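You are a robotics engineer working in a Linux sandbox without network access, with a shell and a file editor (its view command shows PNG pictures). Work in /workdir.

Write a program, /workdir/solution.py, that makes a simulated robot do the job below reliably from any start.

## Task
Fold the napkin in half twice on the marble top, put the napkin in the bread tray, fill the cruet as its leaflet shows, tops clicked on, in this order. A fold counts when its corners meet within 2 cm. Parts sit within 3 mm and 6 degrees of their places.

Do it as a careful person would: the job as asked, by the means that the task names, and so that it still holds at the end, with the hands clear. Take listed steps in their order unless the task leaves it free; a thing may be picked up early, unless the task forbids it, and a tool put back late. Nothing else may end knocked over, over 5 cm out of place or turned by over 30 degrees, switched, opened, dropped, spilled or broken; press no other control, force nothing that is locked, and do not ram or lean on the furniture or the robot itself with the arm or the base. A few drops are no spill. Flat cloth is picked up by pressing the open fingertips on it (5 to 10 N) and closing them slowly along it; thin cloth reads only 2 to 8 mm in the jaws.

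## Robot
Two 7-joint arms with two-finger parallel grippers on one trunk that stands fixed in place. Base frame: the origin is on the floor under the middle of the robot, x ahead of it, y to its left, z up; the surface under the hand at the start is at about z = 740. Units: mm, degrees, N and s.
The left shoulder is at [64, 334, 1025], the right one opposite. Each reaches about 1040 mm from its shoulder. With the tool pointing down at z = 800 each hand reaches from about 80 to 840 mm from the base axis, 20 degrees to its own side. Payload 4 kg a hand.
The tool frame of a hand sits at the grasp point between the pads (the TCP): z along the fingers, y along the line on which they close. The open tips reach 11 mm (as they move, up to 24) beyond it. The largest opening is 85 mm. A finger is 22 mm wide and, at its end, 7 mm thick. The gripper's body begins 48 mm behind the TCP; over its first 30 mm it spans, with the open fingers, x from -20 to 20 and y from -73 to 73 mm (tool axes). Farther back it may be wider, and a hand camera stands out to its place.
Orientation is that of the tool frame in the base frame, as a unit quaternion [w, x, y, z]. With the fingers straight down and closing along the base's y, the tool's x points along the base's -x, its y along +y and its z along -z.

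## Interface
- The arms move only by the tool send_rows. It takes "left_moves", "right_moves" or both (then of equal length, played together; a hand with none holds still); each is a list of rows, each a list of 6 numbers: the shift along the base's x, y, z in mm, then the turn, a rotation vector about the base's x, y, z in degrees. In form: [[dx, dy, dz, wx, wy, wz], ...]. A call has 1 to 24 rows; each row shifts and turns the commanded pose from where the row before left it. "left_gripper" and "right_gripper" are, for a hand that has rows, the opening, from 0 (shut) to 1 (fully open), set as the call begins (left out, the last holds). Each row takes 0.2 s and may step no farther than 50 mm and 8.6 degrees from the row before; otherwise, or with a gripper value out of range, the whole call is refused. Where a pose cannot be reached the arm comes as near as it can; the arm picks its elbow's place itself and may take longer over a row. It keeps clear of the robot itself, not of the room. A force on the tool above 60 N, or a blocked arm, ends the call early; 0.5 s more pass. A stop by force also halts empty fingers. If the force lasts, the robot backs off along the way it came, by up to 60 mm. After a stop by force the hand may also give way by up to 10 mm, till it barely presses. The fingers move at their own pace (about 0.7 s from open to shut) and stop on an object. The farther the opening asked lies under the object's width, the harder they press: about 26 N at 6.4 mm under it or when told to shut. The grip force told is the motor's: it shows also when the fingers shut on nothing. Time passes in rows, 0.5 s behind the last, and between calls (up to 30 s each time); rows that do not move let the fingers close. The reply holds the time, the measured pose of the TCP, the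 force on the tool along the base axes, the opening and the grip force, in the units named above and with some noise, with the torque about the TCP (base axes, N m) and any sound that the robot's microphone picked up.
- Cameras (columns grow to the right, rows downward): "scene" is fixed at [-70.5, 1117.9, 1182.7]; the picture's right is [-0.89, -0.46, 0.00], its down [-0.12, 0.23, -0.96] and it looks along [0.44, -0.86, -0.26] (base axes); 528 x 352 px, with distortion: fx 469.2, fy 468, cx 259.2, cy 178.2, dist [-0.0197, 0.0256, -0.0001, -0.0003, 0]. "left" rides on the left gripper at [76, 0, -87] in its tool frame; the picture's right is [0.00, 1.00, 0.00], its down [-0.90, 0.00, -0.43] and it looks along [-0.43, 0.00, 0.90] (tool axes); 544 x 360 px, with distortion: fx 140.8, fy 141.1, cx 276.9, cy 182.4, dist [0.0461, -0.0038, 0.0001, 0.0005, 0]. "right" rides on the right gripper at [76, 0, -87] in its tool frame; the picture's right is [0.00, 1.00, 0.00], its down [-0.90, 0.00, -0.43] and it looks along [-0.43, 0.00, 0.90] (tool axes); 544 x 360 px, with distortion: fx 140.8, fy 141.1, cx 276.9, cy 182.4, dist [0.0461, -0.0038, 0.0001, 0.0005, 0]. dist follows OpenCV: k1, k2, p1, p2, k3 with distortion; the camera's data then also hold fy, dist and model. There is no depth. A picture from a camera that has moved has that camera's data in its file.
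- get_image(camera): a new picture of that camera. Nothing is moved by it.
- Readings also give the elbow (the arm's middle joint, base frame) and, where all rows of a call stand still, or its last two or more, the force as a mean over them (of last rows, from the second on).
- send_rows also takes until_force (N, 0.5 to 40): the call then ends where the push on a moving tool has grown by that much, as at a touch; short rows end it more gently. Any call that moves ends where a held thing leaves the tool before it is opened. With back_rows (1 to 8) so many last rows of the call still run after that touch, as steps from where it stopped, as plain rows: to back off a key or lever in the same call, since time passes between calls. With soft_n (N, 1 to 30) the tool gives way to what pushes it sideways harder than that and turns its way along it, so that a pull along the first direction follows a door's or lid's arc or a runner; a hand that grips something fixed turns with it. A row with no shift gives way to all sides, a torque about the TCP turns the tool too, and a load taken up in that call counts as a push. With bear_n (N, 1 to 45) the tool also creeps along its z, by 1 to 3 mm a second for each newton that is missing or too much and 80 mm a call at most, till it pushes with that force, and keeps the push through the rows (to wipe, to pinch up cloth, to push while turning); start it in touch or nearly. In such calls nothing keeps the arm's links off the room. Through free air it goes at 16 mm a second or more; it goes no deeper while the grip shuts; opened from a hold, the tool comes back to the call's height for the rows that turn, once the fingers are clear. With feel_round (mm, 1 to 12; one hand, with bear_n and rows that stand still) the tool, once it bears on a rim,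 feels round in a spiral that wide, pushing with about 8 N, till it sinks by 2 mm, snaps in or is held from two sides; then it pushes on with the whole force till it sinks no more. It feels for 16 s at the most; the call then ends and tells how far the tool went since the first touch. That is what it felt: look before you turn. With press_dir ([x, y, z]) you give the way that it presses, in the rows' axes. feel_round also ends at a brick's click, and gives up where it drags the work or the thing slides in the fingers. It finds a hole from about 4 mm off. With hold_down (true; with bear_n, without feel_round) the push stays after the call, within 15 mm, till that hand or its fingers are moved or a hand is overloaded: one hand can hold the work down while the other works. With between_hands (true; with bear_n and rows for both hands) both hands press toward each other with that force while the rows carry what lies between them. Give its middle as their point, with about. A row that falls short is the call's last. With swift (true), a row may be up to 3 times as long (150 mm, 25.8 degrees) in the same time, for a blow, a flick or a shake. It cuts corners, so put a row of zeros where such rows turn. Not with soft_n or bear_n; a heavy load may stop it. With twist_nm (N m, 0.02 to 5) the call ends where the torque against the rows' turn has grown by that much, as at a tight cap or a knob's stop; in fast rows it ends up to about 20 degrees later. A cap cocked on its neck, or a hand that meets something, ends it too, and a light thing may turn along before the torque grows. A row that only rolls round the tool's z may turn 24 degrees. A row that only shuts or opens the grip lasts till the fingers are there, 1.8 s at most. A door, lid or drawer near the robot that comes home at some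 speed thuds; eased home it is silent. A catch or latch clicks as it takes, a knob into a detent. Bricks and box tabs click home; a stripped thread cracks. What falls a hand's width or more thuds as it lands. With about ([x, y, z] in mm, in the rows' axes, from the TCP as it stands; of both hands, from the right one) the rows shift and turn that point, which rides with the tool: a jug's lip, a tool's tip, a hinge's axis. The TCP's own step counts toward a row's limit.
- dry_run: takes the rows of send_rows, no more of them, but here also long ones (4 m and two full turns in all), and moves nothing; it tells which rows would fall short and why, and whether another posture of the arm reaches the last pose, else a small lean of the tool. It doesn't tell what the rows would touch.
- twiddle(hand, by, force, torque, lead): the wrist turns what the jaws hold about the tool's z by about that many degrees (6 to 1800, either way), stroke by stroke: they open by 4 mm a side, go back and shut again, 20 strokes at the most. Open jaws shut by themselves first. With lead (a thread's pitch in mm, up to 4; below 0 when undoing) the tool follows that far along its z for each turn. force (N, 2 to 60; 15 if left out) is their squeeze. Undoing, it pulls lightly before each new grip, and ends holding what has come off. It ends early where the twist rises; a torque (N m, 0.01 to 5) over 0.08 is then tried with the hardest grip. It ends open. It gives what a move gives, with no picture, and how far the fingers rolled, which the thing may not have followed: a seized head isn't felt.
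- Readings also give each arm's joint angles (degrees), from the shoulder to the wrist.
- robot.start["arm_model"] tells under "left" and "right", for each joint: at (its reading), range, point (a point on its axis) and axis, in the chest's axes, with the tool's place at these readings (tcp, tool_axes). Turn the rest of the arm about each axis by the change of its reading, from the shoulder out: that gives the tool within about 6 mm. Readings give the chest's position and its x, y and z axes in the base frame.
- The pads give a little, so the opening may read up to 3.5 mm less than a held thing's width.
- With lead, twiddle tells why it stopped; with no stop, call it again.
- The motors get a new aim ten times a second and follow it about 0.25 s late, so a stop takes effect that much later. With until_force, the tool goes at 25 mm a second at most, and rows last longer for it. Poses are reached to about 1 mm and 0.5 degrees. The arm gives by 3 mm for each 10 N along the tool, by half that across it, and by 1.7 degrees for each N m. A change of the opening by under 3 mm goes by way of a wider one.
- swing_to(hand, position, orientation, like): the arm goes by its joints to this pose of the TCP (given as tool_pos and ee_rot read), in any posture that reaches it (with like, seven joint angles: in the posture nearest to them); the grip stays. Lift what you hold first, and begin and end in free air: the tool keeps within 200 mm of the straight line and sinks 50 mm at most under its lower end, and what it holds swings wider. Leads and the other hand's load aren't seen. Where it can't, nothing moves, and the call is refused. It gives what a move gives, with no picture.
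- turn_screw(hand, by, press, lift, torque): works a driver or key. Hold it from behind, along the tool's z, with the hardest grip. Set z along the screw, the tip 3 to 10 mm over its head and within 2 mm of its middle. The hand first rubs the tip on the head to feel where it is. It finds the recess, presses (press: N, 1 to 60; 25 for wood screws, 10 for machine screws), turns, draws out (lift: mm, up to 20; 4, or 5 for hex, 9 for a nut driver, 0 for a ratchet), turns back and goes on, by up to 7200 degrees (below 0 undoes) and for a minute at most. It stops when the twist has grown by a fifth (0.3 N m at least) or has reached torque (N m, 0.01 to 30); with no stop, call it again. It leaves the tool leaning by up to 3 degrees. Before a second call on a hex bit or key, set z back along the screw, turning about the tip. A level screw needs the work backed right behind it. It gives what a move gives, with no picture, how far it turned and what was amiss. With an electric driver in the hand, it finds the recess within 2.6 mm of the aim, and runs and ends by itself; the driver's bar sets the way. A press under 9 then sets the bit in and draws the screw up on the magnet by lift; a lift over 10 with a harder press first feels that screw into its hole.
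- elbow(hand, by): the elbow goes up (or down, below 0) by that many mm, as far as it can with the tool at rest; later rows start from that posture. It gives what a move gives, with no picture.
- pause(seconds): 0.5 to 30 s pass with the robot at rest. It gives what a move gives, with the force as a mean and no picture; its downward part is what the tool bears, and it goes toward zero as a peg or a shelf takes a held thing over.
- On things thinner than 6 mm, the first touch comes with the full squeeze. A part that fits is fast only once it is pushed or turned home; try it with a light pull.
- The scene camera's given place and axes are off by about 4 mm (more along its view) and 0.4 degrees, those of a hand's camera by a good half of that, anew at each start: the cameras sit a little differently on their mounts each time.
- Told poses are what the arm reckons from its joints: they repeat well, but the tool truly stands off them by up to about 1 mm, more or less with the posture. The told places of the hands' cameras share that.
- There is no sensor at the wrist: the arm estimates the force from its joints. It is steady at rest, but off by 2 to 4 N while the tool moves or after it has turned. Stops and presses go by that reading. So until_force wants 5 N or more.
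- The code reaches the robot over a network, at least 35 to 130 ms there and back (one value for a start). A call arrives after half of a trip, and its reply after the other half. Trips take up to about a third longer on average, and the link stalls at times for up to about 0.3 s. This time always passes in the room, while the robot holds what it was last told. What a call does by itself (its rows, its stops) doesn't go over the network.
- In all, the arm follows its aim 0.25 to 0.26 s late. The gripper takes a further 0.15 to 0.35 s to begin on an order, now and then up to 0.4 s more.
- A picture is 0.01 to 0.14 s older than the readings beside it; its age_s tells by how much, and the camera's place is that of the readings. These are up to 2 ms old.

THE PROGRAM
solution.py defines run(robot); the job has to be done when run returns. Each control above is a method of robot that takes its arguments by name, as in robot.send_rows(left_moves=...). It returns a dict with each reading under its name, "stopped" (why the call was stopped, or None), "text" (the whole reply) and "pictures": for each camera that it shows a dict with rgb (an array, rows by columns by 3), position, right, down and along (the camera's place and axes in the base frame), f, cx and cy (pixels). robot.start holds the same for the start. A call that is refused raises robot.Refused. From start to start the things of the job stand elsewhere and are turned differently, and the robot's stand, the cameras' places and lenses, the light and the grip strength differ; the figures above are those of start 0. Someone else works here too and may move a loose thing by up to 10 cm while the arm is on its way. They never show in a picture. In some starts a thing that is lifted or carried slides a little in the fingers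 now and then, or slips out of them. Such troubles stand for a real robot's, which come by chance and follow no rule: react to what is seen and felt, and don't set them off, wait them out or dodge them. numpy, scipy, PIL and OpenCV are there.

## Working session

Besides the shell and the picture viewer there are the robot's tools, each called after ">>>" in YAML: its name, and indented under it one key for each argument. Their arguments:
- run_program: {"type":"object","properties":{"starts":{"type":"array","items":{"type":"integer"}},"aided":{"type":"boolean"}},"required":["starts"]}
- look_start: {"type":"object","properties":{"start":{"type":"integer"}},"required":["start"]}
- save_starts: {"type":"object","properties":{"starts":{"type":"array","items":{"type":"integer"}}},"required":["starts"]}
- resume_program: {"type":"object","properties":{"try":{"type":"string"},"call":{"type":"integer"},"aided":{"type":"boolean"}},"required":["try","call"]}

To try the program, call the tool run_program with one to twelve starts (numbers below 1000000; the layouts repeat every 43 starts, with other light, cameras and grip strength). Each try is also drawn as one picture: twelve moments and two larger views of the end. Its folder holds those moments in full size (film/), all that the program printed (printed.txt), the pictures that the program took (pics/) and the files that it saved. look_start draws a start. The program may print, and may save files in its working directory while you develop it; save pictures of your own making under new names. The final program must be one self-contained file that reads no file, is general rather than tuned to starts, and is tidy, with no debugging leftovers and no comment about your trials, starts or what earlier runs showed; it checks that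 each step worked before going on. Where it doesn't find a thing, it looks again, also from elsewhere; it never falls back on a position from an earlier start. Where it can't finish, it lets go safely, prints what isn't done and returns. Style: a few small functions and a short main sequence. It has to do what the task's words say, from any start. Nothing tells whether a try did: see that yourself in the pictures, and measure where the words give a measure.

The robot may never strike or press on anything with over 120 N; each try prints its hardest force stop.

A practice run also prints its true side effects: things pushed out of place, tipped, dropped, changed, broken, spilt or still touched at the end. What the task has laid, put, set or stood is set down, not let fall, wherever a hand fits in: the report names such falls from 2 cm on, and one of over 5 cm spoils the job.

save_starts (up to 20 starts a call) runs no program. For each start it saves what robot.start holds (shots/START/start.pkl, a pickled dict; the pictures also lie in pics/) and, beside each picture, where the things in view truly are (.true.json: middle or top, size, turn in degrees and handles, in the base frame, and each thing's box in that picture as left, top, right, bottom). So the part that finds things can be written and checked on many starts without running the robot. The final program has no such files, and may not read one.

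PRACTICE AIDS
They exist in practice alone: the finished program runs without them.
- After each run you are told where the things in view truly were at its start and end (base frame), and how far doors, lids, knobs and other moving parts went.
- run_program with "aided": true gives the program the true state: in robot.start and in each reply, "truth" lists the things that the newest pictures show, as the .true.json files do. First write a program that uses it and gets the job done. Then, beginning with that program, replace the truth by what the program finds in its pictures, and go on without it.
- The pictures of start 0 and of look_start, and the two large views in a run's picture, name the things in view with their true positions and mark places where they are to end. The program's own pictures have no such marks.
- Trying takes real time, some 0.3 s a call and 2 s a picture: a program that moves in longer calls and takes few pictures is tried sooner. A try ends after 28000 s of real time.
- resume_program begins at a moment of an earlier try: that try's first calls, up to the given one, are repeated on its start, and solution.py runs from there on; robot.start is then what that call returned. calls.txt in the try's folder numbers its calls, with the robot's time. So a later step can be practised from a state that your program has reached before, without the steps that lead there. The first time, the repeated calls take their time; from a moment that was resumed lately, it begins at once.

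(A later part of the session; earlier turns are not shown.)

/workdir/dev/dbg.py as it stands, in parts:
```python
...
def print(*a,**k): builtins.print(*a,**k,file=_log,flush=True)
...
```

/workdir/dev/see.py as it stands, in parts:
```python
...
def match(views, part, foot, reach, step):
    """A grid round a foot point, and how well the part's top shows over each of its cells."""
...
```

```bash
cd /workdir && cat dev/job.py
```

```text
# ---------------------------------------------------------------- the scene

@lru_cache
def hand_points(gap):
    return np.vstack([box_points(box, 12 if box[2][0] > -150 else 30) for box in hand_boxes(gap)])


class Scene:
    """Where things were last seen; a part is known by the middle of its foot."""

    def __init__(self, rig):
        self.front, self.wall = find_marble(rig.picture("left"))
        self.wells = find_wells([rig.picture("right")], (self.front + 320, self.wall + 200), (120, 130))
        self.napkin, self.napkin_turn = np.tile((self.front + 280, self.wall + 560), (4, 1)), 0
        self.loose, self.seated = {}, {}

    def open_ground(self, spot):
        """The nearest place where the right hand can turn any way."""
        return np.array([np.clip(spot[0], self.front + 165, 580), max(spot[1], self.wall + 135), TRAVEL])

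    def in_stand(self, points):
        """How far points lie outside the stand's outline."""
        sides = (self.wells[[2, 1], :2] - self.wells[0, :2]) / 66
        return abs((points[..., :2] - self.wells[:, :2].mean(0)) @ sides.T).max(-1) - STAND_SIDE / 2

    def room(self, pose, gap, spared=(), load=np.zeros((0, 3))):
        """The least distance from the right hand and its load to what they must not touch, or to the end of reach."""
        points = pose[:3] + orientation(pose).apply(hand_points(gap))
        x, y, z = points.T
        sill = np.max([y - self.wall - 50, x - self.front - 60, 997 - z, z - 1050], axis=0)
        leaflet = 0.8 * (self.front + LEAFLET_FOOT - x) + 0.58 * (z - TABLE)
        stand = np.maximum(self.in_stand(points), z - STAND_TOP) + 9
        gaps = [y - self.wall - 3, sill, leaflet, stand, [spare_reach("right", pose)]]
        points = np.r_[points, load]
        z = points[:, 2]
        for part, foot in [*self.loose.items(), *self.seated.items()]:
            if part not in spared:
                radius = np.where(z > foot[2] + 85, 12, part.width / 2)
                gaps.append(np.maximum(distance(points, foot) - radius, z - foot[2] - part.height))
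        return min(np.min(gap) for gap in gaps)


def travel(rig, scene, goal, **options):
    """Take the right hand over everything to a pose, by way of open ground if the straight way is tight."""
    stops = [np.r_[rig.aim["right"][:2], max(TRAVEL, rig.aim["right"][2]), rig.aim["right"][3:]], np.array(goal, float)]
    if any(scene.room(pose, 60) < 3 for pose in np.linspace(*stops, 25)[1:-1]):
        stops[1:1] = [np.r_[scene.open_ground(pose), pose[3:]] for pose in stops]
    for pose in stops:
        if not np.allclose(pose, rig.aim["right"], atol=1.5) and rig.go("right", pose, **options):
            return False
        rig.unwind()
    return True


def look_round(rig, scene, aside=0):
    """Views of the right of the marble, where the cruet's parts are."""
    views = []
    for x, y in ((60, 120), (200, 120), (340, 120), (340, 290), (200, 290), (60, 290)):
        pose = within_reach("right", (scene.front + x - aside, scene.wall + y + aside, 900, -180, 0))
        rig.go("right", pose) if views else travel(rig, scene, pose, gap=85)
        views.append(rig.picture("right"))
        rig.unwind()
    return views


def take_stock(scene, views):
    """Find the stand, and the parts that stand outside it. Returns the views without the parts."""
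    wells = find_wells(views, (scene.front + 280, scene.wall + 230), (170, 200))
    if wells is not None and (not scene.seated or distance(wells, scene.wells).max() > 3):
        scene.seated = {part: foot + (wells - scene.wells)[part.well] for part, foot in scene.seated.items()}
        scene.wells = wells
    scene.loose = {}
    for part in [*scene.seated, *(part for part in VESSELS + TOPS if part not in scene.seated)]:
        if part not in scene.seated:
            points, scores = match(views, part, np.array([scene.front + 230, scene.wall + 295, TABLE]), (220, 275), 1.5)
            for other, foot in scene.loose.items():
                scores[distance(points, foot) < (part.width + other.width) / 2 - 3] = 0
            spot, score = best_cell(points, scores * (scene.in_stand(points) > 8))
            if score < SURE:
                continue
            scene.loose[part] = np.r_[spot, TABLE]
        views = [blot_out(view, part, {**scene.loose, **scene.seated}[part]) for view in views]
    return views


def survey(rig, scene, aside=0):
    return take_stock(scene, look_round(rig, scene, aside))


def sightings(view, landmarks):
    """Where the rings on these parts seem to be; not a number for those that aren't seen."""
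    feet = [pinpoint(view, part, foot, 16) for part, foot in landmarks]
    return np.array([np.full(3, np.nan) if foot is None else foot + part.height * UP
                     for foot, (part, _) in zip(feet, landmarks)])


def calibrate_right(rig, scene):
    """Sight the wells and then the parts from several sides, to learn how the right camera sits on its mount."""
    if scene.wells is None:
        rig.go("right", (scene.front + 200, scene.wall + 220, 980, -180, 0))
        scene.wells = find_wells([rig.picture("right")], (scene.front + 280, scene.wall + 230), (130, 160))
    if scene.wells is None:
        raise GiveUp("the cruet stand is not in sight")
    x, y, _ = scene.wells.mean(0)
    x, y, views = min(x, 700), max(y, scene.wall + 135), []
    for pose in ((x, y, 890, -90, 0), (x, y, 890, -270, 0), (x - 90, y, 890, -180, 0), (x, y, 930, -180, 0)):
        rig.go("right", within_reach("right", pose))
        views.append(rig.picture("right"))
    views += look_round(rig, scene)
    for _ in range(2):
        landmarks = [*((WELL, well) for well in scene.wells), *scene.loose.items()]
        rig.camera_error["right"] = calibrate(views, [sightings(view, landmarks) for view in views])
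        take_stock(scene, [corrected(view, rig.camera_error["right"]) for view in views[4:]])


# ---------------------------------------------------------------- handling the cruet's parts

OPENING, CROSSWISE = 16, -60
SEARCH = [side * 0.58 * count ** 0.5 * heading(137.5 * count) for side in (1, -1) for count in range(2, 30)]  # spirals


def grip_pose(part, foot, yaw, lean):
    """The pose in which the hand holds a part that stands upright on this foot point."""
    tilt = np.radians(lean)
    pad = foot + UP * (part.grip + 8 * np.cos(tilt) + 11 * abs(np.sin(tilt)))
    return np.r_[pad - orientation((0, 0, 0, yaw, lean)).apply(UP * (tip_length(part.width) - 8)), yaw, lean]


def look_pose(part, foot, yaw, lean):
    """The pose for a close look, with the fingertips just over the part."""
    return grip_pose(part, foot + (part.height - part.grip + 12) * UP, yaw, lean)


def way_up(scene, pose):
    """The two poses by which the hand leaves this one: straight up, and then on to the height of travel.

    A leaning hand is drawn back on the way, for the camera to see past it, or to miss the window sill.
    """
    by_sill = pose[4] < 0 and pose[0] < scene.front + 160
    knee, back = (830, 3 * pose[4]) if by_sill else (860, 2.2 * max(pose[4], 0))
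    return np.r_[pose[:2], max(pose[2], knee), pose[3:]], np.r_[pose[:2] + back * heading(pose[3]), TRAVEL, pose[3:]]


def yaws(foot):
    """The yaws that the right wrist allows over this point."""
    return range(int(bearing(foot - SHOULDER["right"])) - 315, -44, 5)


def best_yaw(scene, part, foot, lean, spared):
    """The room round the hand, and the yaw that gives it, for holding a part at this foot point."""
    gap, choices = part.width + OPENING, []
    for yaw in yaws(foot):
        pose = grip_pose(part, foot, yaw, lean)
        way = [pose, look_pose(part, foot, yaw, lean), *np.linspace(*way_up(scene, pose), 5)]
        room = min(scene.room(step, gap, spared, rim(part, foot + step[:3] - pose[:3])) for step in way)
        choices.append((min(room, 20) - abs(yaw + 150) / 80, room, yaw))
    return max(choices)[1:]


def plan(scene, part, goal, spared):
    """The least lean, and the yaws at both ends, with which a part can be taken to its goal."""
    choices = []
    for lean in (0, -8, 8, -15, 15, -22, 22, -28, 28):
        (room, yaw), (goal_room, goal_yaw) = (best_yaw(scene, part, foot, lean, spared)
                                              for foot in (scene.loose[part], goal))
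        choices.append((min(room, goal_room), lean, yaw, goal_yaw))
        if choices[-1][0] > 5:
            break
    return max(choices)[1:]


def descend(rig, scene, pose):
    """Bring the right hand over a pose and down to it. False if it is stopped on the way."""
    knee = way_up(scene, pose)[0]
    knee[2] = max(pose[2], min(rig.aim["right"][2], knee[2]))
    if rig.go("right", knee, step=25):
        return False
    return not rig.level(["right"], pose[2], step=5, until_force=12) or rig.position("right")[2] < pose[2] + 3


def withdraw(rig, scene):
    """Lift the right hand out from among the parts."""
    knee, top = way_up(scene, rig.aim["right"])
    if not rig.go("right", knee, step=20):
        rig.go("right", top, step=25)


def holds(rig, part):
    return abs(rig.gap("right") - part.width) < 5


def lift(rig, scene, part, foot):
    """Shut the fingers on a part and lift it. Returns its foot point in the tool frame, or None."""
    held = rig.rotation("right").inv().apply(foot - rig.position("right")) * [1, 0, 1]
    rig.shift(["right"], rows=4, gap=0)
    if not holds(rig, part):
        return None
    withdraw(rig, scene)
    return held


def pick(rig, scene, part, foot, yaw, lean):
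    """Close in on a part, looking twice, and lift it."""
    carry(rig, scene, part, foot, yaw, lean, gap=part.width + OPENING)
    for pose_for in (look_pose, grip_pose):
        foot = pinpoint(rig.picture("right"), part, foot)
        if foot is None or not descend(rig, scene, pose_for(part, foot, yaw, lean)):
            return None
    return lift(rig, scene, part, foot)


def carry(rig, scene, part, foot, yaw, lean, **options):
    """Take the hand high over a part's foot point. False if it is stopped."""
    return travel(rig, scene, way_up(scene, grip_pose(part, foot, yaw, lean))[1], **options)


def offset(rig, point, spot):
    """From a spot to a point that rides with the right tool."""
    return rig.position("right") + rig.rotation("right").apply(point) - spot


def lower(rig, scene, point, spot, force):
    """Lower a point that rides with the tool straight onto a spot, till it pushes. False if it is stopped far above."""
    pose = rig.aim["right"]
    if not descend(rig, scene, np.r_[spot + 28 * UP - orientation(pose).apply(point), pose[3:]]):
        return False
    rig.shift(["right"], np.clip(-offset(rig, point, spot)[:2], -6, 6), rows=2)
    rig.shift(["right"], rise=-32 - 0.6 * force, step=2.3, until_force=force)
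    return True


def let_go(rig, scene, part):
    rig.shift(["right"], rows=3, gap=part.width + OPENING)
    if rig.aim["right"][2] < TRAVEL - 5:
        withdraw(rig, scene)


def set_down(rig, scene, part, held, foot, yaw, lean):
    """Put a held part on the marble. True if it has come there in the fingers."""
    carry(rig, scene, part, foot, yaw, lean)
    down = rig.gap("right") > 5 and lower(rig, scene, held, foot, 9) and holds(rig, part)
    let_go(rig, scene, part)
    return down


def sight(rig, scene, part):
    """The foot point where a held part belongs in the stand, as seen now, or None."""
    spot = pinpoint(rig.picture("right"), WELL if part in VESSELS else VESSELS[part.well], scene.wells[part.well])
    return None if spot is None else spot + part.seat * UP


def insert(rig, scene, part, held, foot):
    """Set a held part on its seat, tapping round for the way in. True if it has gone in."""
    if not lower(rig, scene, held, foot, 6):
        return False
    centre = rig.aim["right"][:2].copy()
    for aside in SEARCH:
        if offset(rig, held, foot)[2] < (5 if part in TOPS else 9):
            return True
        rig.shift(["right"], rise=4)
        rig.go("right", centre + aside)
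        rig.shift(["right"], rise=-22, step=2.3, until_force=6)
    return False


def click(rig, scene, part, foot, snaps):
    """Push a top home and let it go; till it snaps, press it with the shut fingertips. True if it has snapped."""
    for force in (15, 25):
        if rig.snaps == snaps:
            rig.shift(["right"], rise=-3 - 0.4 * force, step=1.5, until_force=force)
    let_go(rig, scene, part)
    tips = np.array([-11 * np.sign(round(rig.aim["right"][4] / 8)), 0, tip_length(0)])
    for force in (28, 38):
        if rig.snaps == snaps:
            rig.shift(["right"], rows=3, gap=0)
            lower(rig, scene, tips, foot + part.height * UP, force)
            rig.shift(["right"], rise=20, rows=2)
    return rig.snaps > snaps


def fit(rig, scene, part):
    """One try at putting a vessel in its well, or a top on its vessel. If it fails, the part is put back."""
    origin, seat = scene.loose[part], scene.wells[part.well] + part.seat * UP
    lean, yaw, seat_yaw = plan(scene, part, seat, (part, VESSELS[part.well]))
    held = pick(rig, scene, part, origin, yaw, lean)
    arrived = held is not None and holds(rig, part) and carry(rig, scene, part, seat, seat_yaw, lean)
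    foot, snaps = sight(rig, scene, part) if arrived and holds(rig, part) else None, rig.snaps
    if foot is not None and insert(rig, scene, part, held, foot):
        if part in VESSELS:
            let_go(rig, scene, part)
        if part in VESSELS or click(rig, scene, part, foot, snaps):
            scene.seated[part] = foot
            del scene.loose[part]
            return True
        held = pick(rig, scene, part, foot + 2 * UP, seat_yaw, lean)
    if held is None:
        let_go(rig, scene, part)
    else:
        set_down(rig, scene, part, held, origin, yaw, lean)
    return False


def lying_grip(scene, part, middle, axis):
    """The roomiest grip on a lying vessel, by its sides or its ends: the shape that the fingers meet, yaw and lean."""
    outward, choices = heading(bearing(middle - SHOULDER["right"])), []
    for yaw, lean in product(yaws(middle), (0, -12, 12, -24, 24, -36, 36)):
        by_ends, askew = round((yaw - axis) / 90) % 2, abs((yaw - axis + 45) % 90 - 45)
        shape = part._replace(width=part.height if by_ends else part.width, grip=-6)
        if askew < 18 and shape.width < 75 and -lean * heading(yaw) @ outward < 22:
            pose = grip_pose(shape, middle, yaw, lean)
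            way = [pose, *np.linspace(*way_up(scene, pose), 5)]
            room = min(scene.room(step, shape.width + OPENING) for step in way)
            choices.append((min(room, 8) - askew / 4 - abs(lean) / 30 - 2 * by_ends, shape, yaw, lean))
    return max(choices, key=lambda choice: choice[0])[1:]


def fetch(rig, scene, part, views, goal):
    """Find a vessel that has fallen over, and lay it crosswise with its middle at the goal. True if it lies there."""
    middle, axis = find_lying(views, part, (scene.front + 230, scene.wall + 350), (190, 320))
    if middle is None:
< truncated lines 321-378 >
...), (170, 130), TABLE, 10)
    free = np.min([scene.in_stand(points) + 20, clearance(scene, points) + 45,
                   *(distance(points, foot) for foot in scene.loose.values())], axis=0)
    goal = np.r_[best_cell(points, np.minimum(free, 100) - distance(points, scene.loose[part]) / 20)[0], TABLE]
    lean, yaw, goal_yaw = plan(scene, part, goal, [part])
    held = pick(rig, scene, part, scene.loose[part], yaw, lean)
    if held is None:
        let_go(rig, scene, part)
    elif holds(rig, part):
        set_down(rig, scene, part, held, goal, goal_yaw, lean)
    else:
        set_down(rig, scene, part, held, scene.loose[part], yaw, lean)


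# ---------------------------------------------------------------- the napkin

# A fold pinches an edge with these hands, each that far in from its side, and carries it to the opposite edge.
Fold = namedtuple("Fold", "turn hands gap inset press short aside release sweep_gap sweep_height")
FOLDS = (Fold(0, {"left": 58, "right": 58}, 38, 14, 739.1, 26, 0, 771, 20, 747),
         Fold(-90, {"left": 70}, 42, 17, 737.1, 34, 4, 775, 22, 751))
INWARD = {"left": -1, "right": 1}
TRAY_WALL = 83  # from the tray's middle to the TCP, with a finger against the inside of its wall
INTO_TRAY = ((-100, 830), (0, 810), (56, 800), (76, 773))  # along its diagonal, and height


def overview(rig, scene, hand):
    """Look down on the whole napkin."""
    spot, seen = scene.napkin.mean(0), None
    for attempt in range(5):
        rig.go(hand, within_reach(hand, (spot[0], spot[1] - 25, 985, -90, 0)), gap=85)
        view = rig.picture(hand)
        cloth = find_cloth([view])
        if not len(cloth):
            spot = (scene.front + 150 + 70 * attempt, scene.wall + 560)
            continue
        seen, (scene.napkin, scene.napkin_turn) = view, outline(cloth, scene.napkin_turn)
        if distance(scene.napkin.mean(0), spot) < 25:
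            break
        spot = scene.napkin.mean(0)
    if seen is None:
        raise GiveUp("the napkin is not in sight")
    return seen


def calibrate_left(rig, scene):
    """Compare the napkin's corners as both cameras see them, to learn how the left one sits."""
    known, view = scene.napkin, overview(rig, scene, "left")
    if distance(known, scene.napkin).max() < 20:
        rig.camera_error["left"] = calibrate([view], [np.c_[scene.napkin, [TABLE + 2] * 4]], known)
        scene.napkin = known


def needed_pull(scene):
    """How far the napkin must be drawn in during the first fold, for both arms to reach its far right corner."""
    ahead, left = heading(scene.napkin_turn), heading(scene.napkin_turn + 90)
    for pull in range(0, 120, 10):
        spot = scene.napkin[3] - (55 + pull) * ahead + 55 * left
        if min(spare_reach("right", np.r_[spot + 16 * ahead, 800, 0, 0]),
               spare_reach("left", np.r_[spot - 70 * ahead, 800, 0, 0])) > 5:
            break
    return pull


def clearance(scene, feet):
    """How far vessels on these feet stand from where the napkin and the hands will be during the folds."""
    ahead, left = ((feet[..., :2] - scene.napkin[2]) @ heading(scene.napkin_turn + side) for side in (0, 90))
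    pull = needed_pull(scene)
    return -np.maximum(np.minimum(ahead + max(70, pull + 20), left + 26), np.minimum(ahead + pull - 90, left + 85))


def clear_napkin(rig, scene):
    """Move away the vessels that stand on the napkin or where the hands will be."""
    for attempt in range(6):
        in_way = [part for part in VESSELS if part in scene.loose and clearance(scene, scene.loose[part]) < 0]
        if not in_way:
            return
        park(rig, scene, in_way[0])
        survey(rig, scene, 10 * attempt)
        travel(rig, scene, HOME["right"])
        overview(rig, scene, "right")
    raise GiveUp("the napkin is not clear")


def hover(rig, scene, poses_for):
    """Bring hands over the napkin till they are where its corners, as seen from there, want them."""
    for _ in range(3):
        poses = poses_for(scene.napkin)
        rig.move({hand: within_reach(hand, pose) for hand, pose in poses.items()})
        before, cloth = scene.napkin, find_cloth([rig.picture(hand) for hand in poses])
        scene.napkin = np.array([corner(cloth, scene.napkin_turn + quarter) for quarter in range(0, 360, 90)])
        if distance(before, scene.napkin).min() < 12:
            break
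    return poses_for(scene.napkin)


def have_cloth(rig, hands):
    return all(rig.gap(hand) > 0.9 for hand in hands)


def pinch(rig, poses, gap, press, still=False):
    """Press the open fingertips on the cloth, shut them along it and lift a little. True if each hand has it.

    With still, the hand moves along as it shuts, so that the finger on the cloth's side stays where it is.
    """
    rig.move({hand: np.r_[pose[:2], 870, pose[3:]] for hand, pose in poses.items()}, gap=gap)
    rig.level(poses, 768 + tip_length(gap))
    if rig.level(poses, 747 + tip_length(gap), step=5, until_force=12):
        return False
    for opening, rows in zip(np.linspace(gap, 0, 4), (3, 2, 2, 3)):
        rig.move({hand: np.r_[pose[:2] + still * (gap - opening) / 2 * heading(pose[3] + 90), press + tip_length(opening)]
                  for hand, pose in poses.items()}, rows=rows, gap=opening)
    rig.shift(poses, rows=2)
    apart = 6 * (len(poses) - 1)
    rig.move({hand: rig.aim[hand][:3] + np.r_[apart * INWARD[hand] * heading(pose[3]), 20]
              for hand, pose in poses.items()}, rows=3)
    return have_cloth(rig, poses)


def release(rig, hands, gap):
    rig.shift(hands, rows=3, gap=gap)
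    rig.level(hands, TRAVEL)


def fold(rig, scene, way, pull):
    """One try at folding the napkin in half. If a hand loses it, it is laid back."""
    turn = scene.napkin_turn + way.turn
    along, left = heading(turn), heading(turn + 90)
    insets = dict(way.hands)

    def pinches(corners):
        near = dict(zip(BOTH, np.roll(corners, -way.turn // 90, axis=0)[1:3]))
        return {hand: np.r_[near[hand] + way.inset * along + INWARD[hand] * inset * left, TRAVEL, turn - 90, 0]
                for hand, inset in insets.items()}

    for _ in range(4):
        poses = hover(rig, scene, pinches)
        if pinch(rig, poses, way.gap, way.press, len(insets) == 1):
            break
        if rig.state["stopped"] and "right" in insets:
            insets["right"] += 22
        release(rig, insets, way.gap)
    else:
        raise GiveUp("the napkin can't be pinched")
    rig.shift(insets, rise=110, step=15)
    if pull and have_cloth(rig, insets):
        rig.shift(insets, -pull * along, step=12)
    if not have_cloth(rig, insets):
        lay_down(rig, {hand: rig.aim[hand][:2] - 80 * along for hand in insets}, way.release)
        return release(rig, insets, way.gap)
    cloth = find_cloth([rig.picture(hand) for hand in insets])
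    cloth = cloth[(cloth - rig.aim["left"][:2]) @ along > 90]
    far = {"left": corner(cloth, turn), "right": corner(cloth, turn - 90)}
    goals = {hand: far[hand] + (INWARD[hand] * inset + way.aside) * left - way.short * along
             for hand, inset in insets.items()}
    if len(goals) == 2:
        spread = ((goals["left"] - goals["right"]) @ left - distance(*(rig.aim[hand] for hand in BOTH))) / 2
        goals = {hand: goal + INWARD[hand] * spread * left for hand, goal in goals.items()}
    lay_down(rig, goals, way.release)
    sweep(rig, insets, 42 * along, way.sweep_gap, way.sweep_height)
    rig.level(insets, 900)


def lay_down(rig, goals, z):
    share = np.arange(1, 17)[:, None] / 16
    forward, down = np.sin(share * np.pi / 2), (1 - np.cos(share * np.pi)) / 2
    rig.follow({hand: rig.aim[hand] + forward * np.r_[goal - rig.aim[hand][:2], 0, 0, 0]
                + down * np.r_[0, 0, z - rig.aim[hand][2], 0, 0] for hand, goal in goals.items()})


def sweep(rig, hands, way, gap, height):
    """Let go, and stroke the cloth's edge flat with the fingertips."""
    rig.shift(hands, rows=3, gap=gap)
    rig.level(hands, height + tip_length(gap), rows=2)
    rig.shift(hands, way, rows=8)
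    rig.shift(hands, rise=30, rows=3)


def edge_lengths(scene):
    """The lengths of the napkin's left, near, right and far edge."""
    return distance(scene.napkin, np.roll(scene.napkin, -1, axis=0))


def fold_napkin(rig, scene):
    for way in FOLDS:
        before = edge_lengths(scene)
        halved = before / np.roll([2, 1, 2, 1], way.turn // 90)
        for _ in range(3):
            fold(rig, scene, way, 0 if way.turn else needed_pull(scene))
            rig.go("right", HOME["right"])
            overview(rig, scene, "left")
            if abs(edge_lengths(scene) - before).max() > 35:
                break
        if abs(edge_lengths(scene) - halved).max() > 28:
            raise GiveUp("the napkin's corners don't meet")


def find_tray(rig, scene):
    """Look for the tray, and again from straight above it."""
    spot, reach = (scene.front + 260, 290), (200, 130)
    for attempt in range(4):
        rig.go("left", within_reach("left", (spot[0], spot[1] - 70, 1000, -90, 0)), gap=85)
        found, score, turn = find_box([rig.picture("left")], spot, reach, TRAY_TOP, TRAY_SIDE, ORANGE)
        if score > SURE and distance(found, spot) < 25:
            return found, turn
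        spot = found if score > SURE else (scene.front + 160 + 100 * attempt, 290)
    raise GiveUp("the bread tray is not in sight")


def tray_gap(scene, middle, turn):
    """The least distance of the tray from the napkin's left edge."""
    wall = middle + TRAY_SIDE / 2 * np.array([heading(turn + side) + share * heading(turn + side + 90)
                                              for side in range(0, 360, 90) for share in np.linspace(-1, 1, 21)])
    beside = wall[abs((wall - scene.napkin.mean(0)) @ heading(scene.napkin_turn)) < 160]
    return np.min((beside - scene.napkin[0]) @ heading(scene.napkin_turn + 90), initial=100)


def tug(rig, scene):
    """Draw the napkin a little to the right, by the far end of its right edge."""
    ahead, left = heading(scene.napkin_turn), heading(scene.napkin_turn + 90)
    pose = within_reach("right", np.r_[scene.napkin[3] - 45 * ahead + 14 * left, TRAVEL, scene.napkin_turn - 180, 0])
    rig.go("right", pose)
    if pinch(rig, {"right": pose}, 38, 739.1):
        rig.shift(["right"], -20 * left, step=3)
    release(rig, ["right"], 20)
    rig.go("right", HOME["right"])


def make_room(rig, scene):
    """Slide the tray a little aside if no finger fits between it and the napkin; if that clings, tug it free."""
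    for attempt in range(3):
        middle, turn = find_tray(rig, scene)
        gap = tray_gap(scene, middle, turn)
        if gap > (12 if attempt else 30):
            return
        way = scene.napkin_turn + 90 + (turn - scene.napkin_turn + 45) % 90 - 45
        slide = 0 if attempt else min((35 - gap) / (heading(way) @ heading(scene.napkin_turn + 90)), 35)
        rig.go("left", np.r_[middle + 45 * heading(way), 860, way - 180, 0], gap=50)
        if not rig.level(["left"], 757 + tip_length(50), step=10, until_force=15):
            rig.shift(["left"], (TRAY_WALL - 45 + slide) * heading(way), step=4)
            if attempt:
                tug(rig, scene)
            rig.shift(["left"], -10 * heading(way), rise=10)
        rig.level(["left"], TRAVEL)
        overview(rig, scene, "left")
    raise GiveUp("the napkin is caught on the tray")


def tow(rig, spot, z):
    """Draw the hanging napkin to a spot, the left hand turning with the way in which the cloth trails."""
    pose, poses = rig.aim["left"], []
    way = np.r_[spot, z] - pose[:3]
    count = min(int(np.linalg.norm(way) / 11) + 1, 24)
    for _ in range(count):
        turn = np.clip(np.degrees(way[:2] @ heading(pose[3]) / count / 100), -7, 7)
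        pose = pose + np.r_[way / count, turn, 2 * (spare_reach("left", pose) < 15 and pose[4] < 25)]
        poses.append(pose)
    rig.follow({"left": poses})


def draw_into_tray(rig, scene):
    """Draw the napkin by its closed corner over the rim, along a diagonal of the tray. Returns where the tray was."""
    middle, turn = find_tray(rig, scene)

    def pinches(corners):
        return {"left": np.r_[corners[1] - 11 * heading(scene.napkin_turn + 135), TRAVEL, scene.napkin_turn - 135, 0]}

    if not pinch(rig, hover(rig, scene, pinches), 46, 736, True):
        release(rig, ["left"], 46)
        return middle
    rig.shift(["left"], rise=80, step=15)
    diagonal = (turn + 45) % 90 + 90 * (middle[0] < scene.napkin[:, 0].mean() + 30 and middle[0] < 620)
    diagonal += 90 * (diagonal < 20) - 90 * (diagonal > 165)
    way = heading(diagonal)
    if diagonal < 90:
        tow(rig, middle - 240 * way, 860)
    tow(rig, middle - 150 * way, 850)
    swerve = np.clip((rig.aim["left"][3] + 270 - diagonal) / 4, 0, 10)  # as the cloth cuts the corner
    for along, z in INTO_TRAY:
        tow(rig, middle + along * way + swerve * heading(diagonal + 90), z)
    rig.shift(["left"], rows=3, gap=30)
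    rig.shift(["left"], rise=60, rows=3)
    scene.napkin = scene.napkin - scene.napkin.mean(0) + middle
    return middle


def put_in_tray(rig, scene):
    for _ in range(4):
        spot = draw_into_tray(rig, scene)
        middle, _, turn = find_box([overview(rig, scene, "left")], spot, 110, TRAY_TOP, TRAY_SIDE, ORANGE)
        if abs((scene.napkin - middle) @ heading(np.array([turn, turn + 90]))).max() < TRAY_SIDE / 2 + 25:
            return rig.go("left", HOME["left"])
        if distance(scene.napkin.mean(0), middle) < TRAY_SIDE / 2:
            break
    raise GiveUp("the napkin is not in the tray")


# ---------------------------------------------------------------- the job

def get_ready(rig):
    """Find everything, learn how the cameras sit and make room round the napkin."""
    for hand in BOTH:
        rig.swing(hand, HOME[hand], HOME_JOINTS[hand])
    scene = Scene(rig)
    calibrate_right(rig, scene)
    travel(rig, scene, HOME["right"])
    overview(rig, scene, "right")
    clear_napkin(rig, scene)
    rig.go("right", HOME["right"])
    calibrate_left(rig, scene)
    make_room(rig, scene)
    clear_napkin(rig, scene)
    rig.go("left", (rig.aim["left"][0], scene.napkin[1, 1]))
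    return scene


def let_all_go(rig):
    """Set down what the hands hold, and lift them clear."""
    for hand in BOTH:
        rig.sync(hand)
        if rig.state[hand + "_grasp_force"] > 5:
            rig.level([hand], TABLE + tip_length(0) + 5, step=5, until_force=8)
            rig.shift([hand], rows=3, gap=rig.gap(hand) + OPENING)
        rig.level([hand], max(TRAVEL, rig.aim[hand][2]))


def run(robot):
    rig = Rig(robot)
    steps = {fold_napkin: "folding the napkin", put_in_tray: "putting it in the tray", fill_cruet: "filling the cruet"}
    try:
        scene = get_ready(rig)
        for step in list(steps):
            step(rig, scene)
            del steps[step]
    except (GiveUp, robot.Refused) as reason:
        print(f"Not done: {', '.join(steps.values())} ({reason})")
        let_all_go(rig)
```

```bash
cd /workdir && sed -n 312,382p dev/job.py
```

```text
            room = min(scene.room(step, shape.width + OPENING) for step in way)
            choices.append((min(room, 8) - askew / 4 - abs(lean) / 30 - 2 * by_ends, shape, yaw, lean))
    return max(choices, key=lambda choice: choice[0])[1:]


def fetch(rig, scene, part, views, goal):
    """Find a vessel that has fallen over, and lay it crosswise with its middle at the goal. True if it lies there."""
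    middle, axis = find_lying(views, part, (scene.front + 230, scene.wall + 350), (190, 320))
    if middle is None:
        return False
    shape, yaw, lean = lying_grip(scene, part, middle, axis)
    carry(rig, scene, shape, middle, yaw, lean, gap=shape.width + OPENING)
    held = lift(rig, scene, shape, middle) if descend(rig, scene, grip_pose(shape, middle, yaw, lean)) else None
    if held is None:
        let_go(rig, scene, shape)
        return False
    if shape.width != part.width:
        return set_down(rig, scene, shape, held, goal, CROSSWISE - 90, 0)
    return set_down(rig, scene, shape, held, goal, CROSSWISE - 180 * (lean > 0), lean)


def stand_up(rig, scene, part, views):
    """Stand a fallen vessel on its foot: grip it leaning one way, and set it down leaning the other."""
    foot = np.array([max(scene.front + 110, 420), scene.wall + 520, TABLE])
    middle, to_foot = foot + UP * part.width / 2, np.r_[heading(CROSSWISE), 0] * min(part.height, BODY) / 2
    if not fetch(rig, scene, part, views, middle):
        return
    poses = [grip_pose(part._replace(grip=-13), middle, CROSSWISE, lean) for lean in (-40, 50)]

    def swing_over(pose):
        rig.straighten(np.r_[pose[:2], 900, pose[3:]])

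    swing_over(poses[0])
    rig.level(["right"], 860, gap=part.width + OPENING)
    down = descend(rig, scene, poses[0])
    mouth = middle + to_foot - np.r_[heading(CROSSWISE), 0] * part.height
    if not shows_mouth(rig.picture("right"), part, mouth, CROSSWISE + 180):
        poses, to_foot = poses[::-1], -to_foot
        rig.level(["right"], 900, step=20)
        swing_over(poses[0])
        down = descend(rig, scene, poses[0])
    held = lift(rig, scene, part, middle + to_foot) if down else None
    if held is not None:
        swing_over(poses[1])
        if holds(rig, part) and lower(rig, scene, held, foot, 9):
            scene.loose[part] = foot
    let_go(rig, scene, part)
    swing_over(np.r_[foot, -150, 0])


def fill_cruet(rig, scene):
    survey(rig, scene)
    for part in VESSELS + TOPS:
        for attempt in range(6):
            if part in scene.loose and fit(rig, scene, part):
                break
            views = survey(rig, scene, 12 * attempt)
            if part in VESSELS and part not in scene.loose:
                stand_up(rig, scene, part, views)
        else:
            raise GiveUp("the " + part.name + " is not in its place")
    travel(rig, scene, HOME["right"])


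def park(rig, scene, part):
    """Stand a part on free ground, away from the napkin."""
    points = grid((scene.front + 230, scene.wall + 220), (170, 130), TABLE, 10)
    free = np.min([scene.in_stand(points) + 20, clearance(scene, points) + 45,
                   *(distance(points, foot) for foot in scene.loose.values())], axis=0)
    goal = np.r_[best_cell(points, np.minimum(free, 100) - distance(points, scene.loose[part]) / 20)[0], TABLE]
    lean, yaw, goal_yaw = plan(scene, part, goal, [part])
```

```bash
cd /workdir && cat dev/dbg.py dev/x8.py ed.py; cat t26.py; cat t25.py; cat sl.py
```

```text
# ---- dev hooks
import pickle,time,functools,os,builtins
_log=open('log.txt','w')
def print(*a,**k): builtins.print(*a,**k,file=_log,flush=True)
np.set_printoptions(precision=1,suppress=True,linewidth=200)
T={}; _n=[0]; RG=[None]
_call,_pic,_init=Rig.call,Rig.picture,Rig.__init__
def note(r):
    for t in r.get('truth') or []: T[t['name']]=t
def call(s,c,**k):
    r=_call(s,c,**k); note(r)
    if r['stopped'] and 'as was asked' not in r['stopped'] and 'it sank' not in r['stopped']: print('  #STOP',r['clock'],r['stopped'][8:130],r['right_tool_pos'])
    for l in r['text'].split('\n'):
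        if not l.startswith(('left','right','clock','chest','truth','stop','hardest','head pan')): print('  #TXT',r['clock'],l[:200])
    return r
def pic(s,h):
    v=_pic(s,h); _n[0]+=1
    pickle.dump(({k:x for k,x in v.items() if k not in('tone','free')},dict(T),h,s.state['clock']),open(f'p{_n[0]:03d}.pkl','wb'))
    return v
class _R:
    def __init__(s,r): s.r=r; s.start=r.start; s.Refused=r.Refused
    def __getattr__(s,n): return getattr(s.r,n)
    def get_image(s,**k): r=s.r.get_image(**k); note(r); return r
def init(s,robot): _init(s,_R(robot)); note(robot.start); RG[0]=s
Rig.call,Rig.picture,Rig.__init__=call,pic,init
def after(name):
    def deco(f):
        g=globals()[name]
        def w(*a,**k):
            r=g(*a,**k)
            try: f(r,*a,**k)
            except Exception as e: print('  #dbg',name,repr(e))
            return r
        globals()[name]=w
    return deco
def now(): return '%3d p%02d'%(RG[0].state['clock'],_n[0])
def tc(n): return np.array(T[n]['centre']) if n in T else np.full(3,np.nan)
def own(): return np.array(T['napkin']['own_corners'])
def naperr(turn,pairs):
    if 'napkin' not in T: return ''
    c=own(); M=np.array([np.r_[heading(turn),0],np.r_[heading(turn+90),0],UP])
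    return [np.round(M@(c[i]-c[j])).astype(int).tolist() for i,j in pairs],'max',int(max(np.linalg.norm(c[i]-c[j]) for i,j in (pairs if len(pairs)==2 else [(i,j) for i in range(4) for j in range(i)]))),T['napkin']['top_z'],T['napkin']['lies_open']
P4=((1,2),(0,2),(3,2))
@after('calibrate')
def _(r,views,sightings,known=None): print(now(),'cal',np.round(r,2).tolist(),'nan',int(np.isnan(sightings).sum()/3))
@after('take_stock')
def _(r,scene,views): print(now(),'survey',[('%.1f'%distance(scene.loose[p],tc(p.name)) if p in scene.loose else p.name) for p in VESSELS+TOPS if p not in scene.seated],'stand %.1f'%distance(scene.wells.mean(0),tc('cruet stand')))
@after('overview')
def _(r,rig,scene,hand): print(now(),'overview',hand,'sides',distance(scene.napkin,np.roll(scene.napkin,-1,0)),'turn %.1f'%scene.napkin_turn)
@after('pinch')
def _(r,rig,poses,*a): print(now(),'pinch',r,[rig.gap(h) for h in poses])
@after('fold')
def _(r,rig,scene,way,pull=0): print(now(),'FOLD pull',pull,*naperr(scene.napkin_turn,((0,3),(1,2)) if way.turn==0 else P4))
@after('draw_into_tray')
def _(r,rig,scene): print(now(),'TRAY',rig.aim['left'][3:],*naperr(rig.aim['left'][3]+135,P4),'off',tc('napkin')[:2]-tc('bread tray')[:2])
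@after('find_tray')
def _(r,rig,scene): print(now(),'tray',r[0]-tc('bread tray')[:2],(r[1]-T['tray']['yaw']+45)%90-45 if T else '')
@after('plan')
def _(r,scene,part,goal,spared): print(now(),'plan',part.name,r,'room %.0f %.0f'%(best_yaw(scene,part,scene.loose[part],r[0],spared)[0],best_yaw(scene,part,goal,r[0],spared)[0]))
@after('pinpoint')
def _(r,view,part,foot,reach=8):
    if reach<10: print('     pin',part.name,'%.2f'%match([view],part,foot,reach,.4)[1].max(),None if r is None else (r[:2]-foot[:2],(r-tc(part.name))[:2] if part.name in T else ''))
@after('pick')
def _(r,rig,scene,part,*a): PART[0]=part; print(now(),'pick',r,rig.gap('right'),*inhand(rig,part))
PART=[None]
def inhand(rig,part):
    if part.name not in T: return ''
    t=T[part.name]; return 'true',rig.rotation('right').inv().apply(tc(part.name)-t['size'][2]/2*UP-rig.position('right')),t['tilt']
@after('sight')
def _(r,rig,scene,part): print(now(),'sight',*inhand(rig,part))
@after('lower')
def _(r,rig,scene,point,spot,force): print(now(),'lower',r,force,offset(rig,point,spot),rig.state['right_contact_force'],*inhand(rig,PART[0]))
@after('insert')
def _(r,rig,scene,part,held,foot): print(now(),'insert',r,offset(rig,held,foot),*inhand(rig,part))
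@after('click')
def _(r,rig,scene,part,foot,snaps): t=T[part.name]; print(now(),'PRESS' if rig.gap('right')<5 else 'click',r,t['foot_top_z'],t['tilt'])
@after('let_go')
def _(r,rig,scene,part):
    if part.name in T: t=T[part.name]; print(now(),'LEFT',part.name,t['centre'],t['foot_top_z'],t['tilt'])
@after('fit')
def _(r,rig,scene,part): print(now(),'FIT',part.name,r)
START=int(os.getcwd().split('start')[-1].split('_')[0])
_tr=open('trace.txt','w'); _call2=Rig.call; _k=[0]
def call2(s,c,**k):
    r=_call2(s,c,**k)
    h='right' if 'right_moves' in k or k.get('hand')=='right' else 'left'
    builtins.print('%.1f'%r['clock'],c[:5],h[0],len(k.get(h+'_moves',[])),{a:b for a,b in k.items() if not a.endswith(('moves','hand','like','position','orientation'))},np.array(r[h+'_tool_pos']),s.aim.get(h,np.zeros(5))[3:],'F',np.array(r[h+'_contact_force']),'E',np.array(r[h+'_elbow']).astype(int),'J',np.array(r[h+'_joint angles']).astype(int),'g',r[h+'_finger_gap'],(r['stopped'] or '')[:110],file=_tr,flush=True)
    return r
Rig.call=call2

@after('find_box')
def _(r,views,centre,reach,z,*a):
    if z==TRAY_TOP and np.all(np.array(reach)==110): print(now(),'RELOOK %.2f'%r[1],r[0]-tc('bread tray')[:2])
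@after('tray_gap')
def _(r,*a): print(now(),'gap %.0f'%r)
CHEAT=True
_fb=find_box
def find_box(views,centre,reach,z,sides,hue,wells=()):
    r=_fb(views,centre,reach,z,sides,hue,wells)
    if z==TABLE+20:
        t=T[PART[0].name]; print(now(),'LYING',PART[0].name,'err',r[0]-t['centre'][:2],'%.2f'%r[1],r[2],t['yaw'],t['tilt'],t['centre'])
        if CHEAT and distance(r[0],t['centre'])>20 and t['tilt']>70: return np.array(t['centre'][:2]),1,t['yaw']+90
    return r
@after('lying_grip')
def _(r,scene,part,foot,axis): print(now(),'GRIP',r[0].width,r[1:],'axis',axis,'room %.0f'%scene.room(grip_pose(r[0],foot,*r[1:]),r[0].width+16))
@after('fetch')
def _(r,rig,scene,part,*a): t=T[part.name]; print(now(),'FETCH',r,t['centre'],t['yaw'],t['tilt'],a[-1])
@after('shows_mouth')
def _(r,view,part,mouth,angle): print(now(),'MOUTH',r)
@after('lift')
def _(r,rig,scene,part,foot):
    if part.grip<0: print(now(),'lift',r,rig.gap('right'))
@after('stand_up')
def _(r,rig,scene,part,views): t=T[part.name]; print(now(),'STOOD',part in scene.loose,t['centre'],t['tilt'],scene.loose.get(part))
_pick=pick; DROPPED=set(); rng=np.random.default_rng(START)
def pick(rig,scene,part,foot,yaw,lean):
    held=_pick(rig,scene,part,foot,yaw,lean)
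    if held is not None and part not in DROPPED and holds(rig,part):
        DROPPED.add(part)
        for _ in range(99):
            p=np.array([rng.uniform(scene.front+130,min(scene.front+260,600)),scene.wall+rng.uniform(110,330),TRAVEL])
            if scene.in_stand(p)>40 and all(distance(p,f)>(75 if q in VESSELS else 30) for q,f in scene.loose.items() if q!=part): break
        y=rng.uniform(-110,-60)
        travel(rig,scene,np.r_[p,y,0]); rig.go('right',np.r_[p[:2],885,y,max(lean-42,-45)])
        rig.shift(['right'],rows=8,gap=60); rig.go('right',np.r_[p,y,0])
    return held
def run(robot):
    rig=Rig(robot)
    for hand in BOTH: rig.swing(hand,HOME[hand],HOME_JOINTS[hand])
    scene=Scene(rig); calibrate_right(rig,scene)
    for part in VESSELS[::-1]:
        PART[0]=part
        for attempt in range(4):
            if part in scene.loose and fit(rig,scene,part): break
            views=survey(rig,scene,12*attempt)
            if part not in scene.loose: stand_up(rig,scene,part,views)
        else: print('Not done',part.name)
def edit(f,pairs):
    f='dev/'+f+'.py'; s=open(f).read()
    for a,b in pairs:
        if isinstance(a,tuple):
            i=s.index(a[0]); j=s.index(a[1],i); s=s[:i]+b+s[j:]
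        else:
            assert s.count(a)==1,(a,s.count(a)); s=s.replace(a,b)
    open(f,'w').write(s)
from ds import *
import time,sys
from multiprocessing import Pool
use('core','see','job')
cv2.setNumThreads(1)
def rising(tone,hue):
    slopes=slope(tone[...,0] if hue is GREY else likeness(tone,hue)*0.4,2)
    return slopes/np.hypot(abs(slopes),SAT)
def find_lying(views,part,centre,reach):
    half=np.array([min(part.height,BODY),part.width])/2
    points=grid(centre,np.add(reach,50),TABLE+half[1],2); found=[]
    layer=overlay(views,points,rising,part.hue); colour=overlay(views,points,likeness,part.hue); lines=overlay(views,points,edges,2)
    for axis in range(0,180,5):
        spin=complex(*heading(axis)); at=cells(50,2)/spin
        beyond,beside=abs(at.real)-half[0],abs(at.imag)-half[1]
        out=np.maximum(beyond,beside); inward=np.where(beyond>beside,-np.sign(at.real),-1j*np.sign(at.imag))
        sides=np.maximum([correlate(layer,np.exp(-((out-OFF)/(W*(1 if d.imag else E)))**2)*(inward==d)*d*spin) for d in (1,-1,1j,-1j)],0)
        col=correlate(colour,1.0*(out<0))
        if MODE==0: s=np.prod(sides+EPS,0)**.25-EPS
        if MODE==1: s=np.sqrt((np.sqrt(sides[2]*sides[3]))*(sides[0]+sides[1])/2)
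        if MODE==2: s=np.sqrt((np.prod(sides+EPS,0)**.25-EPS).clip(0)*correlate(lines,np.exp(-(out/2.5)**2)*np.sign(beyond-beside)*spin**2).clip(0))
        s=s*col
        found.append((*best_cell(points[25:-25,25:-25],s[25:-25,25:-25]),axis,s))
    b=max(found,key=lambda b:b[1]); return b[:3],points,np.max([f[3] for f in found],axis=0)
D=[d for d in pickle.load(open('v/lying.pkl','rb')) if d[4]]
def work(a):
    global MODE,SAT,W,E,OFF,EPS
    (MODE,SAT,W,E,OFF,EPS),i=a; n,k,V,T,lying=D[i]; res=[]
    V=[prepare(v) for v in V]; front=T['marble top']['top'][0]-350; wall=T['marble top']['top'][1]-485
    for p in VESSELS+TOPS:
        t=T[p.name]
        if t['tilt']<8: V=[blot_out(v,p,np.r_[t['centre'][:2],t['foot_top_z'][0]]) for v in V]
    for p in VESSELS:
        if p.name in lying:
            (spot,score,axis),P,S=find_lying(V,p,(front+230,wall+350),(200,330)); t=T[p.name]
            P,S=P[25:-25,25:-25],S[25:-25,25:-25]; far=distance(P,t['centre'])>50
            e=(spot-t['centre'][:2])@np.array([heading(t['yaw']+90),heading(t['yaw'])]).T
            res.append((p.well,*abs(e),abs((axis-t['yaw'])%180-90),S[~far].max(),S[far].max()))
    return res
if __name__=='__main__':
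  with Pool(4) as pool:
    for cfg in eval(sys.argv[1]):
        r=np.array(sum(pool.map(work,[(cfg,i) for i in range(len(D))]),[])); print(cfg)
        for w,name in (([0,1],'pots'),([3],'bottle'),([2],'salt')):
            q=r[np.isin(r[:,0],w)]; ok=q[q[:,4]>q[:,5]]
            print('  ',name,len(ok),'/',len(q),'along',ok[:,1].mean().round(1),ok[:,1].max().round(0),'across',ok[:,2].max().round(1),'turn',ok[:,3].mean().round(1),ok[:,3].max(),'true %.2f..%.2f false<%.2f'%(q[:,4].min(),q[:,4].max(),q[:,5].max()),' '.join('%.2f/%.2f'%tuple(x[4:]) for x in q) if name=='salt' else '')
from ds import *
import re,pickle,os
use('core','see','job')
def samples():
    for R in runs('049_*')+runs('051_*')+['runs/045_start76','runs/048_start439','runs/034_start19']+runs('046_*')+runs('048_start44*'):
        lg=R+'/log.txt' if os.path.exists(R+'/log.txt') else R+'/printed.txt'
        ks=sorted({int(l.split()[1][1:]) for l in open(lg) if ' survey ' in l})
        if R[5:8] in('046','048') and '439' not in R: ks=ks[1:2]
        for k in ks:
            L=[pickle.load(open(R+'/p%03d.pkl'%i,'rb')) for i in range(k-5,k+1)]
            if all(l[2]=='right' for l in L): yield R[5:].replace('_start','-'),k,[l[0] for l in L],L[-1][1]
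out=[]
for n,k,V,T in samples():
    lying=[p for p in VESSELS if T[p.name]['tilt'] in range(80,100) and 750<T[p.name]['centre'][2]<770]
    out.append((n,k,V,T,lying))
seen=set(); keep=[]
for o in out:
    key=(o[0],tuple((p.name,tuple(o[3][p.name]['centre'])) for p in o[4]))
    c=sum(1 for q in keep if q[5]==key)
    if c<(2 if o[4] else 1): keep.append(o+(key,))
pickle.dump([(n,k,V,T,[p.name for p in ly]) for n,k,V,T,ly,_ in keep],open('v/lying.pkl','wb'))
print(len(keep))
up={p.name:[] for p in VESSELS}; ly={p.name:[] for p in VESSELS}
ims=[]
for n,k,V,T,lying,_ in keep:
    V=[prepare(v) for v in V]
    sc=Scene.__new__(Scene); sc.front=T['marble top']['top'][0]-350; sc.wall=T['marble top']['top'][1]-485
    sc.wells=find_wells(V,(sc.front+280,sc.wall+230),(170,200))
    if sc.wells is None: continue
    for p in VESSELS:
        t=T[p.name]; f=np.r_[t['centre'][:2],t['centre'][2]-p.height/2]
        if p in lying or (t['tilt']<5 and f[2]<743):
            pts,s=match(V,p,np.array([sc.front+230,sc.wall+295,TABLE]),(220,275),1.5); spot,score=best_cell(pts,s*(sc.in_stand(pts)>8))
            if p in lying: ly[p.name].append('%.2f'%score)
            else: up[p.name].append('%.2f'%score)
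        if t['tilt']<5: V=[blot_out(v,p,f) for v in V]
        if p in lying and p.hue is GREY:
            P=grid(t['centre'][:2],70,760,1); b=overlay(V,P,lambda tone:tone[...,0]); e=abs(overlay(V,P,edges,1))
            ims+=[cv2.resize(np.dstack([np.clip(200+250*(b-np.median(b)),0,255).astype('u1')]*3)[::-1,::-1],(170,170))]
for p in up: print(p,'up',*sorted(up[p])[:12],'| lying',*sorted(ly[p]))
tile(ims,7)
import sys,re
from ds import *
for R in [r for p in sys.argv[1:] for r in runs(p+'_*')]:
    print('==',R[5:])
    for l in open(R+'/log.txt'):
        if re.search(r'LYING|GRIP|FETCH|MOUTH|STOOD|Not done|#STOP|#dbg|FIT.*True| lift None',l): print('  ',l.strip()[:150])
```

```bash
cd /workdir && cat ds.py && cat > t27.py <<'EOF'
from ds import *
import re,collections,glob
S=collections.defaultdict(list)
for R in sorted(glob.glob('runs/04[0-9]_*')+glob.glob('runs/03[4-9]_*')+glob.glob('runs/05[01]_*')):
    try: L=open(R+'/log.txt').read().split('\n')
    except Exception: continue
    for l in L:
        m=re.match(r'\s+pin ([a-z ]+) (\d\.\d\d) (.*)',l)
        if m:
            e=re.findall(r'array\(\[(.*?)\]\)',m[3])
            err=np.hypot(*map(float,e[1].split(','))) if len(e)==2 else (-1 if m[3].startswith('None') else 0)
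            S[m[1]].append((float(m[2]),err,R[5:]))
for k,v in S.items():
    good=sorted(s for s,e,_ in v if 0<=e<3); bad=sorted((s,round(e),r) for s,e,r in v if e>=3 or e<0)
    print(k,len(good),good[:10],'med',np.median(good),'| bad',bad[-6:])
EOF
python3 t27.py
```

```text
import pickle,glob,numpy as np,cv2
exec(open('dev/core.py').read())
np.set_printoptions(precision=1,suppress=True,linewidth=200)
def loadrun(R):
    L=[pickle.load(open(f,'rb')) for f in sorted(glob.glob(R+'/p*.pkl'))]
    return [l[0] for l in L],L[-1][1]
def runs(pat): return sorted(glob.glob('runs/'+pat),key=lambda r:(r[:8],int(r.split('start')[1])))
def tile(ims,nc,out='v/a.png'):
    ims=list(ims); h=max(i.shape[0] for i in ims); w=max(i.shape[1] for i in ims)
    ims=[np.pad(i,((0,h-i.shape[0]),(0,w-i.shape[1]),(0,0))) for i in ims]; ims+=[ims[0]*0]*(-len(ims)%nc)
    cv2.imwrite(out,np.vstack([np.hstack(ims[i:i+nc]) for i in range(0,len(ims),nc)])[...,::-1])
NAMES=['cheese pot','chilli pot','salt shaker','oil bottle','cheese pot lid','chilli pot lid','shaker top','bottle cap']
def use(*fs):
    import sys
    g=sys._getframe(1).f_globals
    for f in fs: exec(compile(open('dev/'+f+'.py').read(),f+'.py','exec'),g)
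def show(im): return np.clip(255*(im/np.percentile(im,99.5))**0.8,0,255).astype(np.uint8)
def pics(R): return [pickle.load(open(f,'rb')) for f in sorted(glob.glob(R+'/p*.pkl'))]
def surveys(prepare,corrected,pats=('023_*','024_*')):
    X=np.load('v/cal.npy'); seen=set()
    for pat in pats:
        for R in runs(pat):
            s=R.split('start')[1]
            if s in seen: continue
            seen.add(s); L=pics(R)
            k=[int(l.split()[1][1:]) for l in open(R+('/log.txt' if glob.glob(R+'/log.txt') else '/printed.txt')) if ' survey ' in l][0]
            yield R[5:],[prepare(l[0]) for l in L[k-6:k]],L[k-1][1]
    for i,R in enumerate(runs('021*')):
        if R.split('start')[1] in seen: continue
        V,T=loadrun(R); yield R[5:],[prepare(corrected(v,X[i])) for v in V[3:]],T
cheese pot 193 [0.24, 0.25, 0.25, 0.28, 0.28, 0.28, 0.28, 0.29, 0.29, 0.3] med 0.46 | bad [(0.21, -1, '051_start450'), (0.21, -1, '051_start452'), (0.23, 504, '051_start452'), (0.38, 393, '049_start451'), (0.4, 3, '034_start9'), (0.44, 589, '049_start450')]
well 202 [0.47, 0.51, 0.56, 0.6, 0.61, 0.61, 0.62, 0.62, 0.64, 0.64] med 0.78 | bad []
chilli pot 208 [0.37, 0.39, 0.4, 0.44, 0.44, 0.44, 0.44, 0.45, 0.46, 0.46] med 0.58 | bad [(0.23, 54, '049_start450'), (0.23, 493, '051_start452'), (0.26, 6, '051_start452'), (0.52, 3, '034_start26'), (0.57, 4, '034_start26'), (0.6, 389, '049_start451')]
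salt shaker 185 [0.24, 0.25, 0.3, 0.31, 0.32, 0.34, 0.34, 0.35, 0.36, 0.37] med 0.52 | bad [(0.09, -1, '034_start7'), (0.11, -1, '051_start450'), (0.17, -1, '051_start452'), (0.24, 492, '051_start450'), (0.5, 420, '051_start454'), (0.62, 511, '051_start453')]
oil bottle 182 [0.27, 0.28, 0.3, 0.33, 0.34, 0.34, 0.34, 0.43, 0.51, 0.62] med 0.94 | bad [(0.29, 15, '051_start450'), (0.34, 506, '051_start452'), (0.37, 13, '051_start450'), (0.38, 510, '051_start450'), (0.42, 15, '051_start452'), (0.45, 17, '051_start452')]
cheese pot lid 99 [0.43, 0.49, 0.53, 0.53, 0.53, 0.53, 0.54, 0.56, 0.56, 0.57] med 0.68 | bad [(0.0, -1, '035_start26')]
chilli pot lid 99 [0.47, 0.47, 0.48, 0.5, 0.52, 0.55, 0.62, 0.63, 0.64, 0.64] med 0.74 | bad []
shaker top 98 [0.37, 0.39, 0.4, 0.41, 0.42, 0.42, 0.43, 0.43, 0.43, 0.43] med 0.52 | bad [(0.19, -1, '041_start20'), (0.2, -1, '041_start20'), (0.25, 7, '041_start20'), (0.28, 6, '041_start20'), (0.38, 5, '041_start20'), (0.38, 9, '041_start20')]
bottle cap 97 [0.35, 0.38, 0.38, 0.38, 0.41, 0.41, 0.42, 0.44, 0.44, 0.45] med 0.57 | bad [(0.46, 4, '046_start434')]
```

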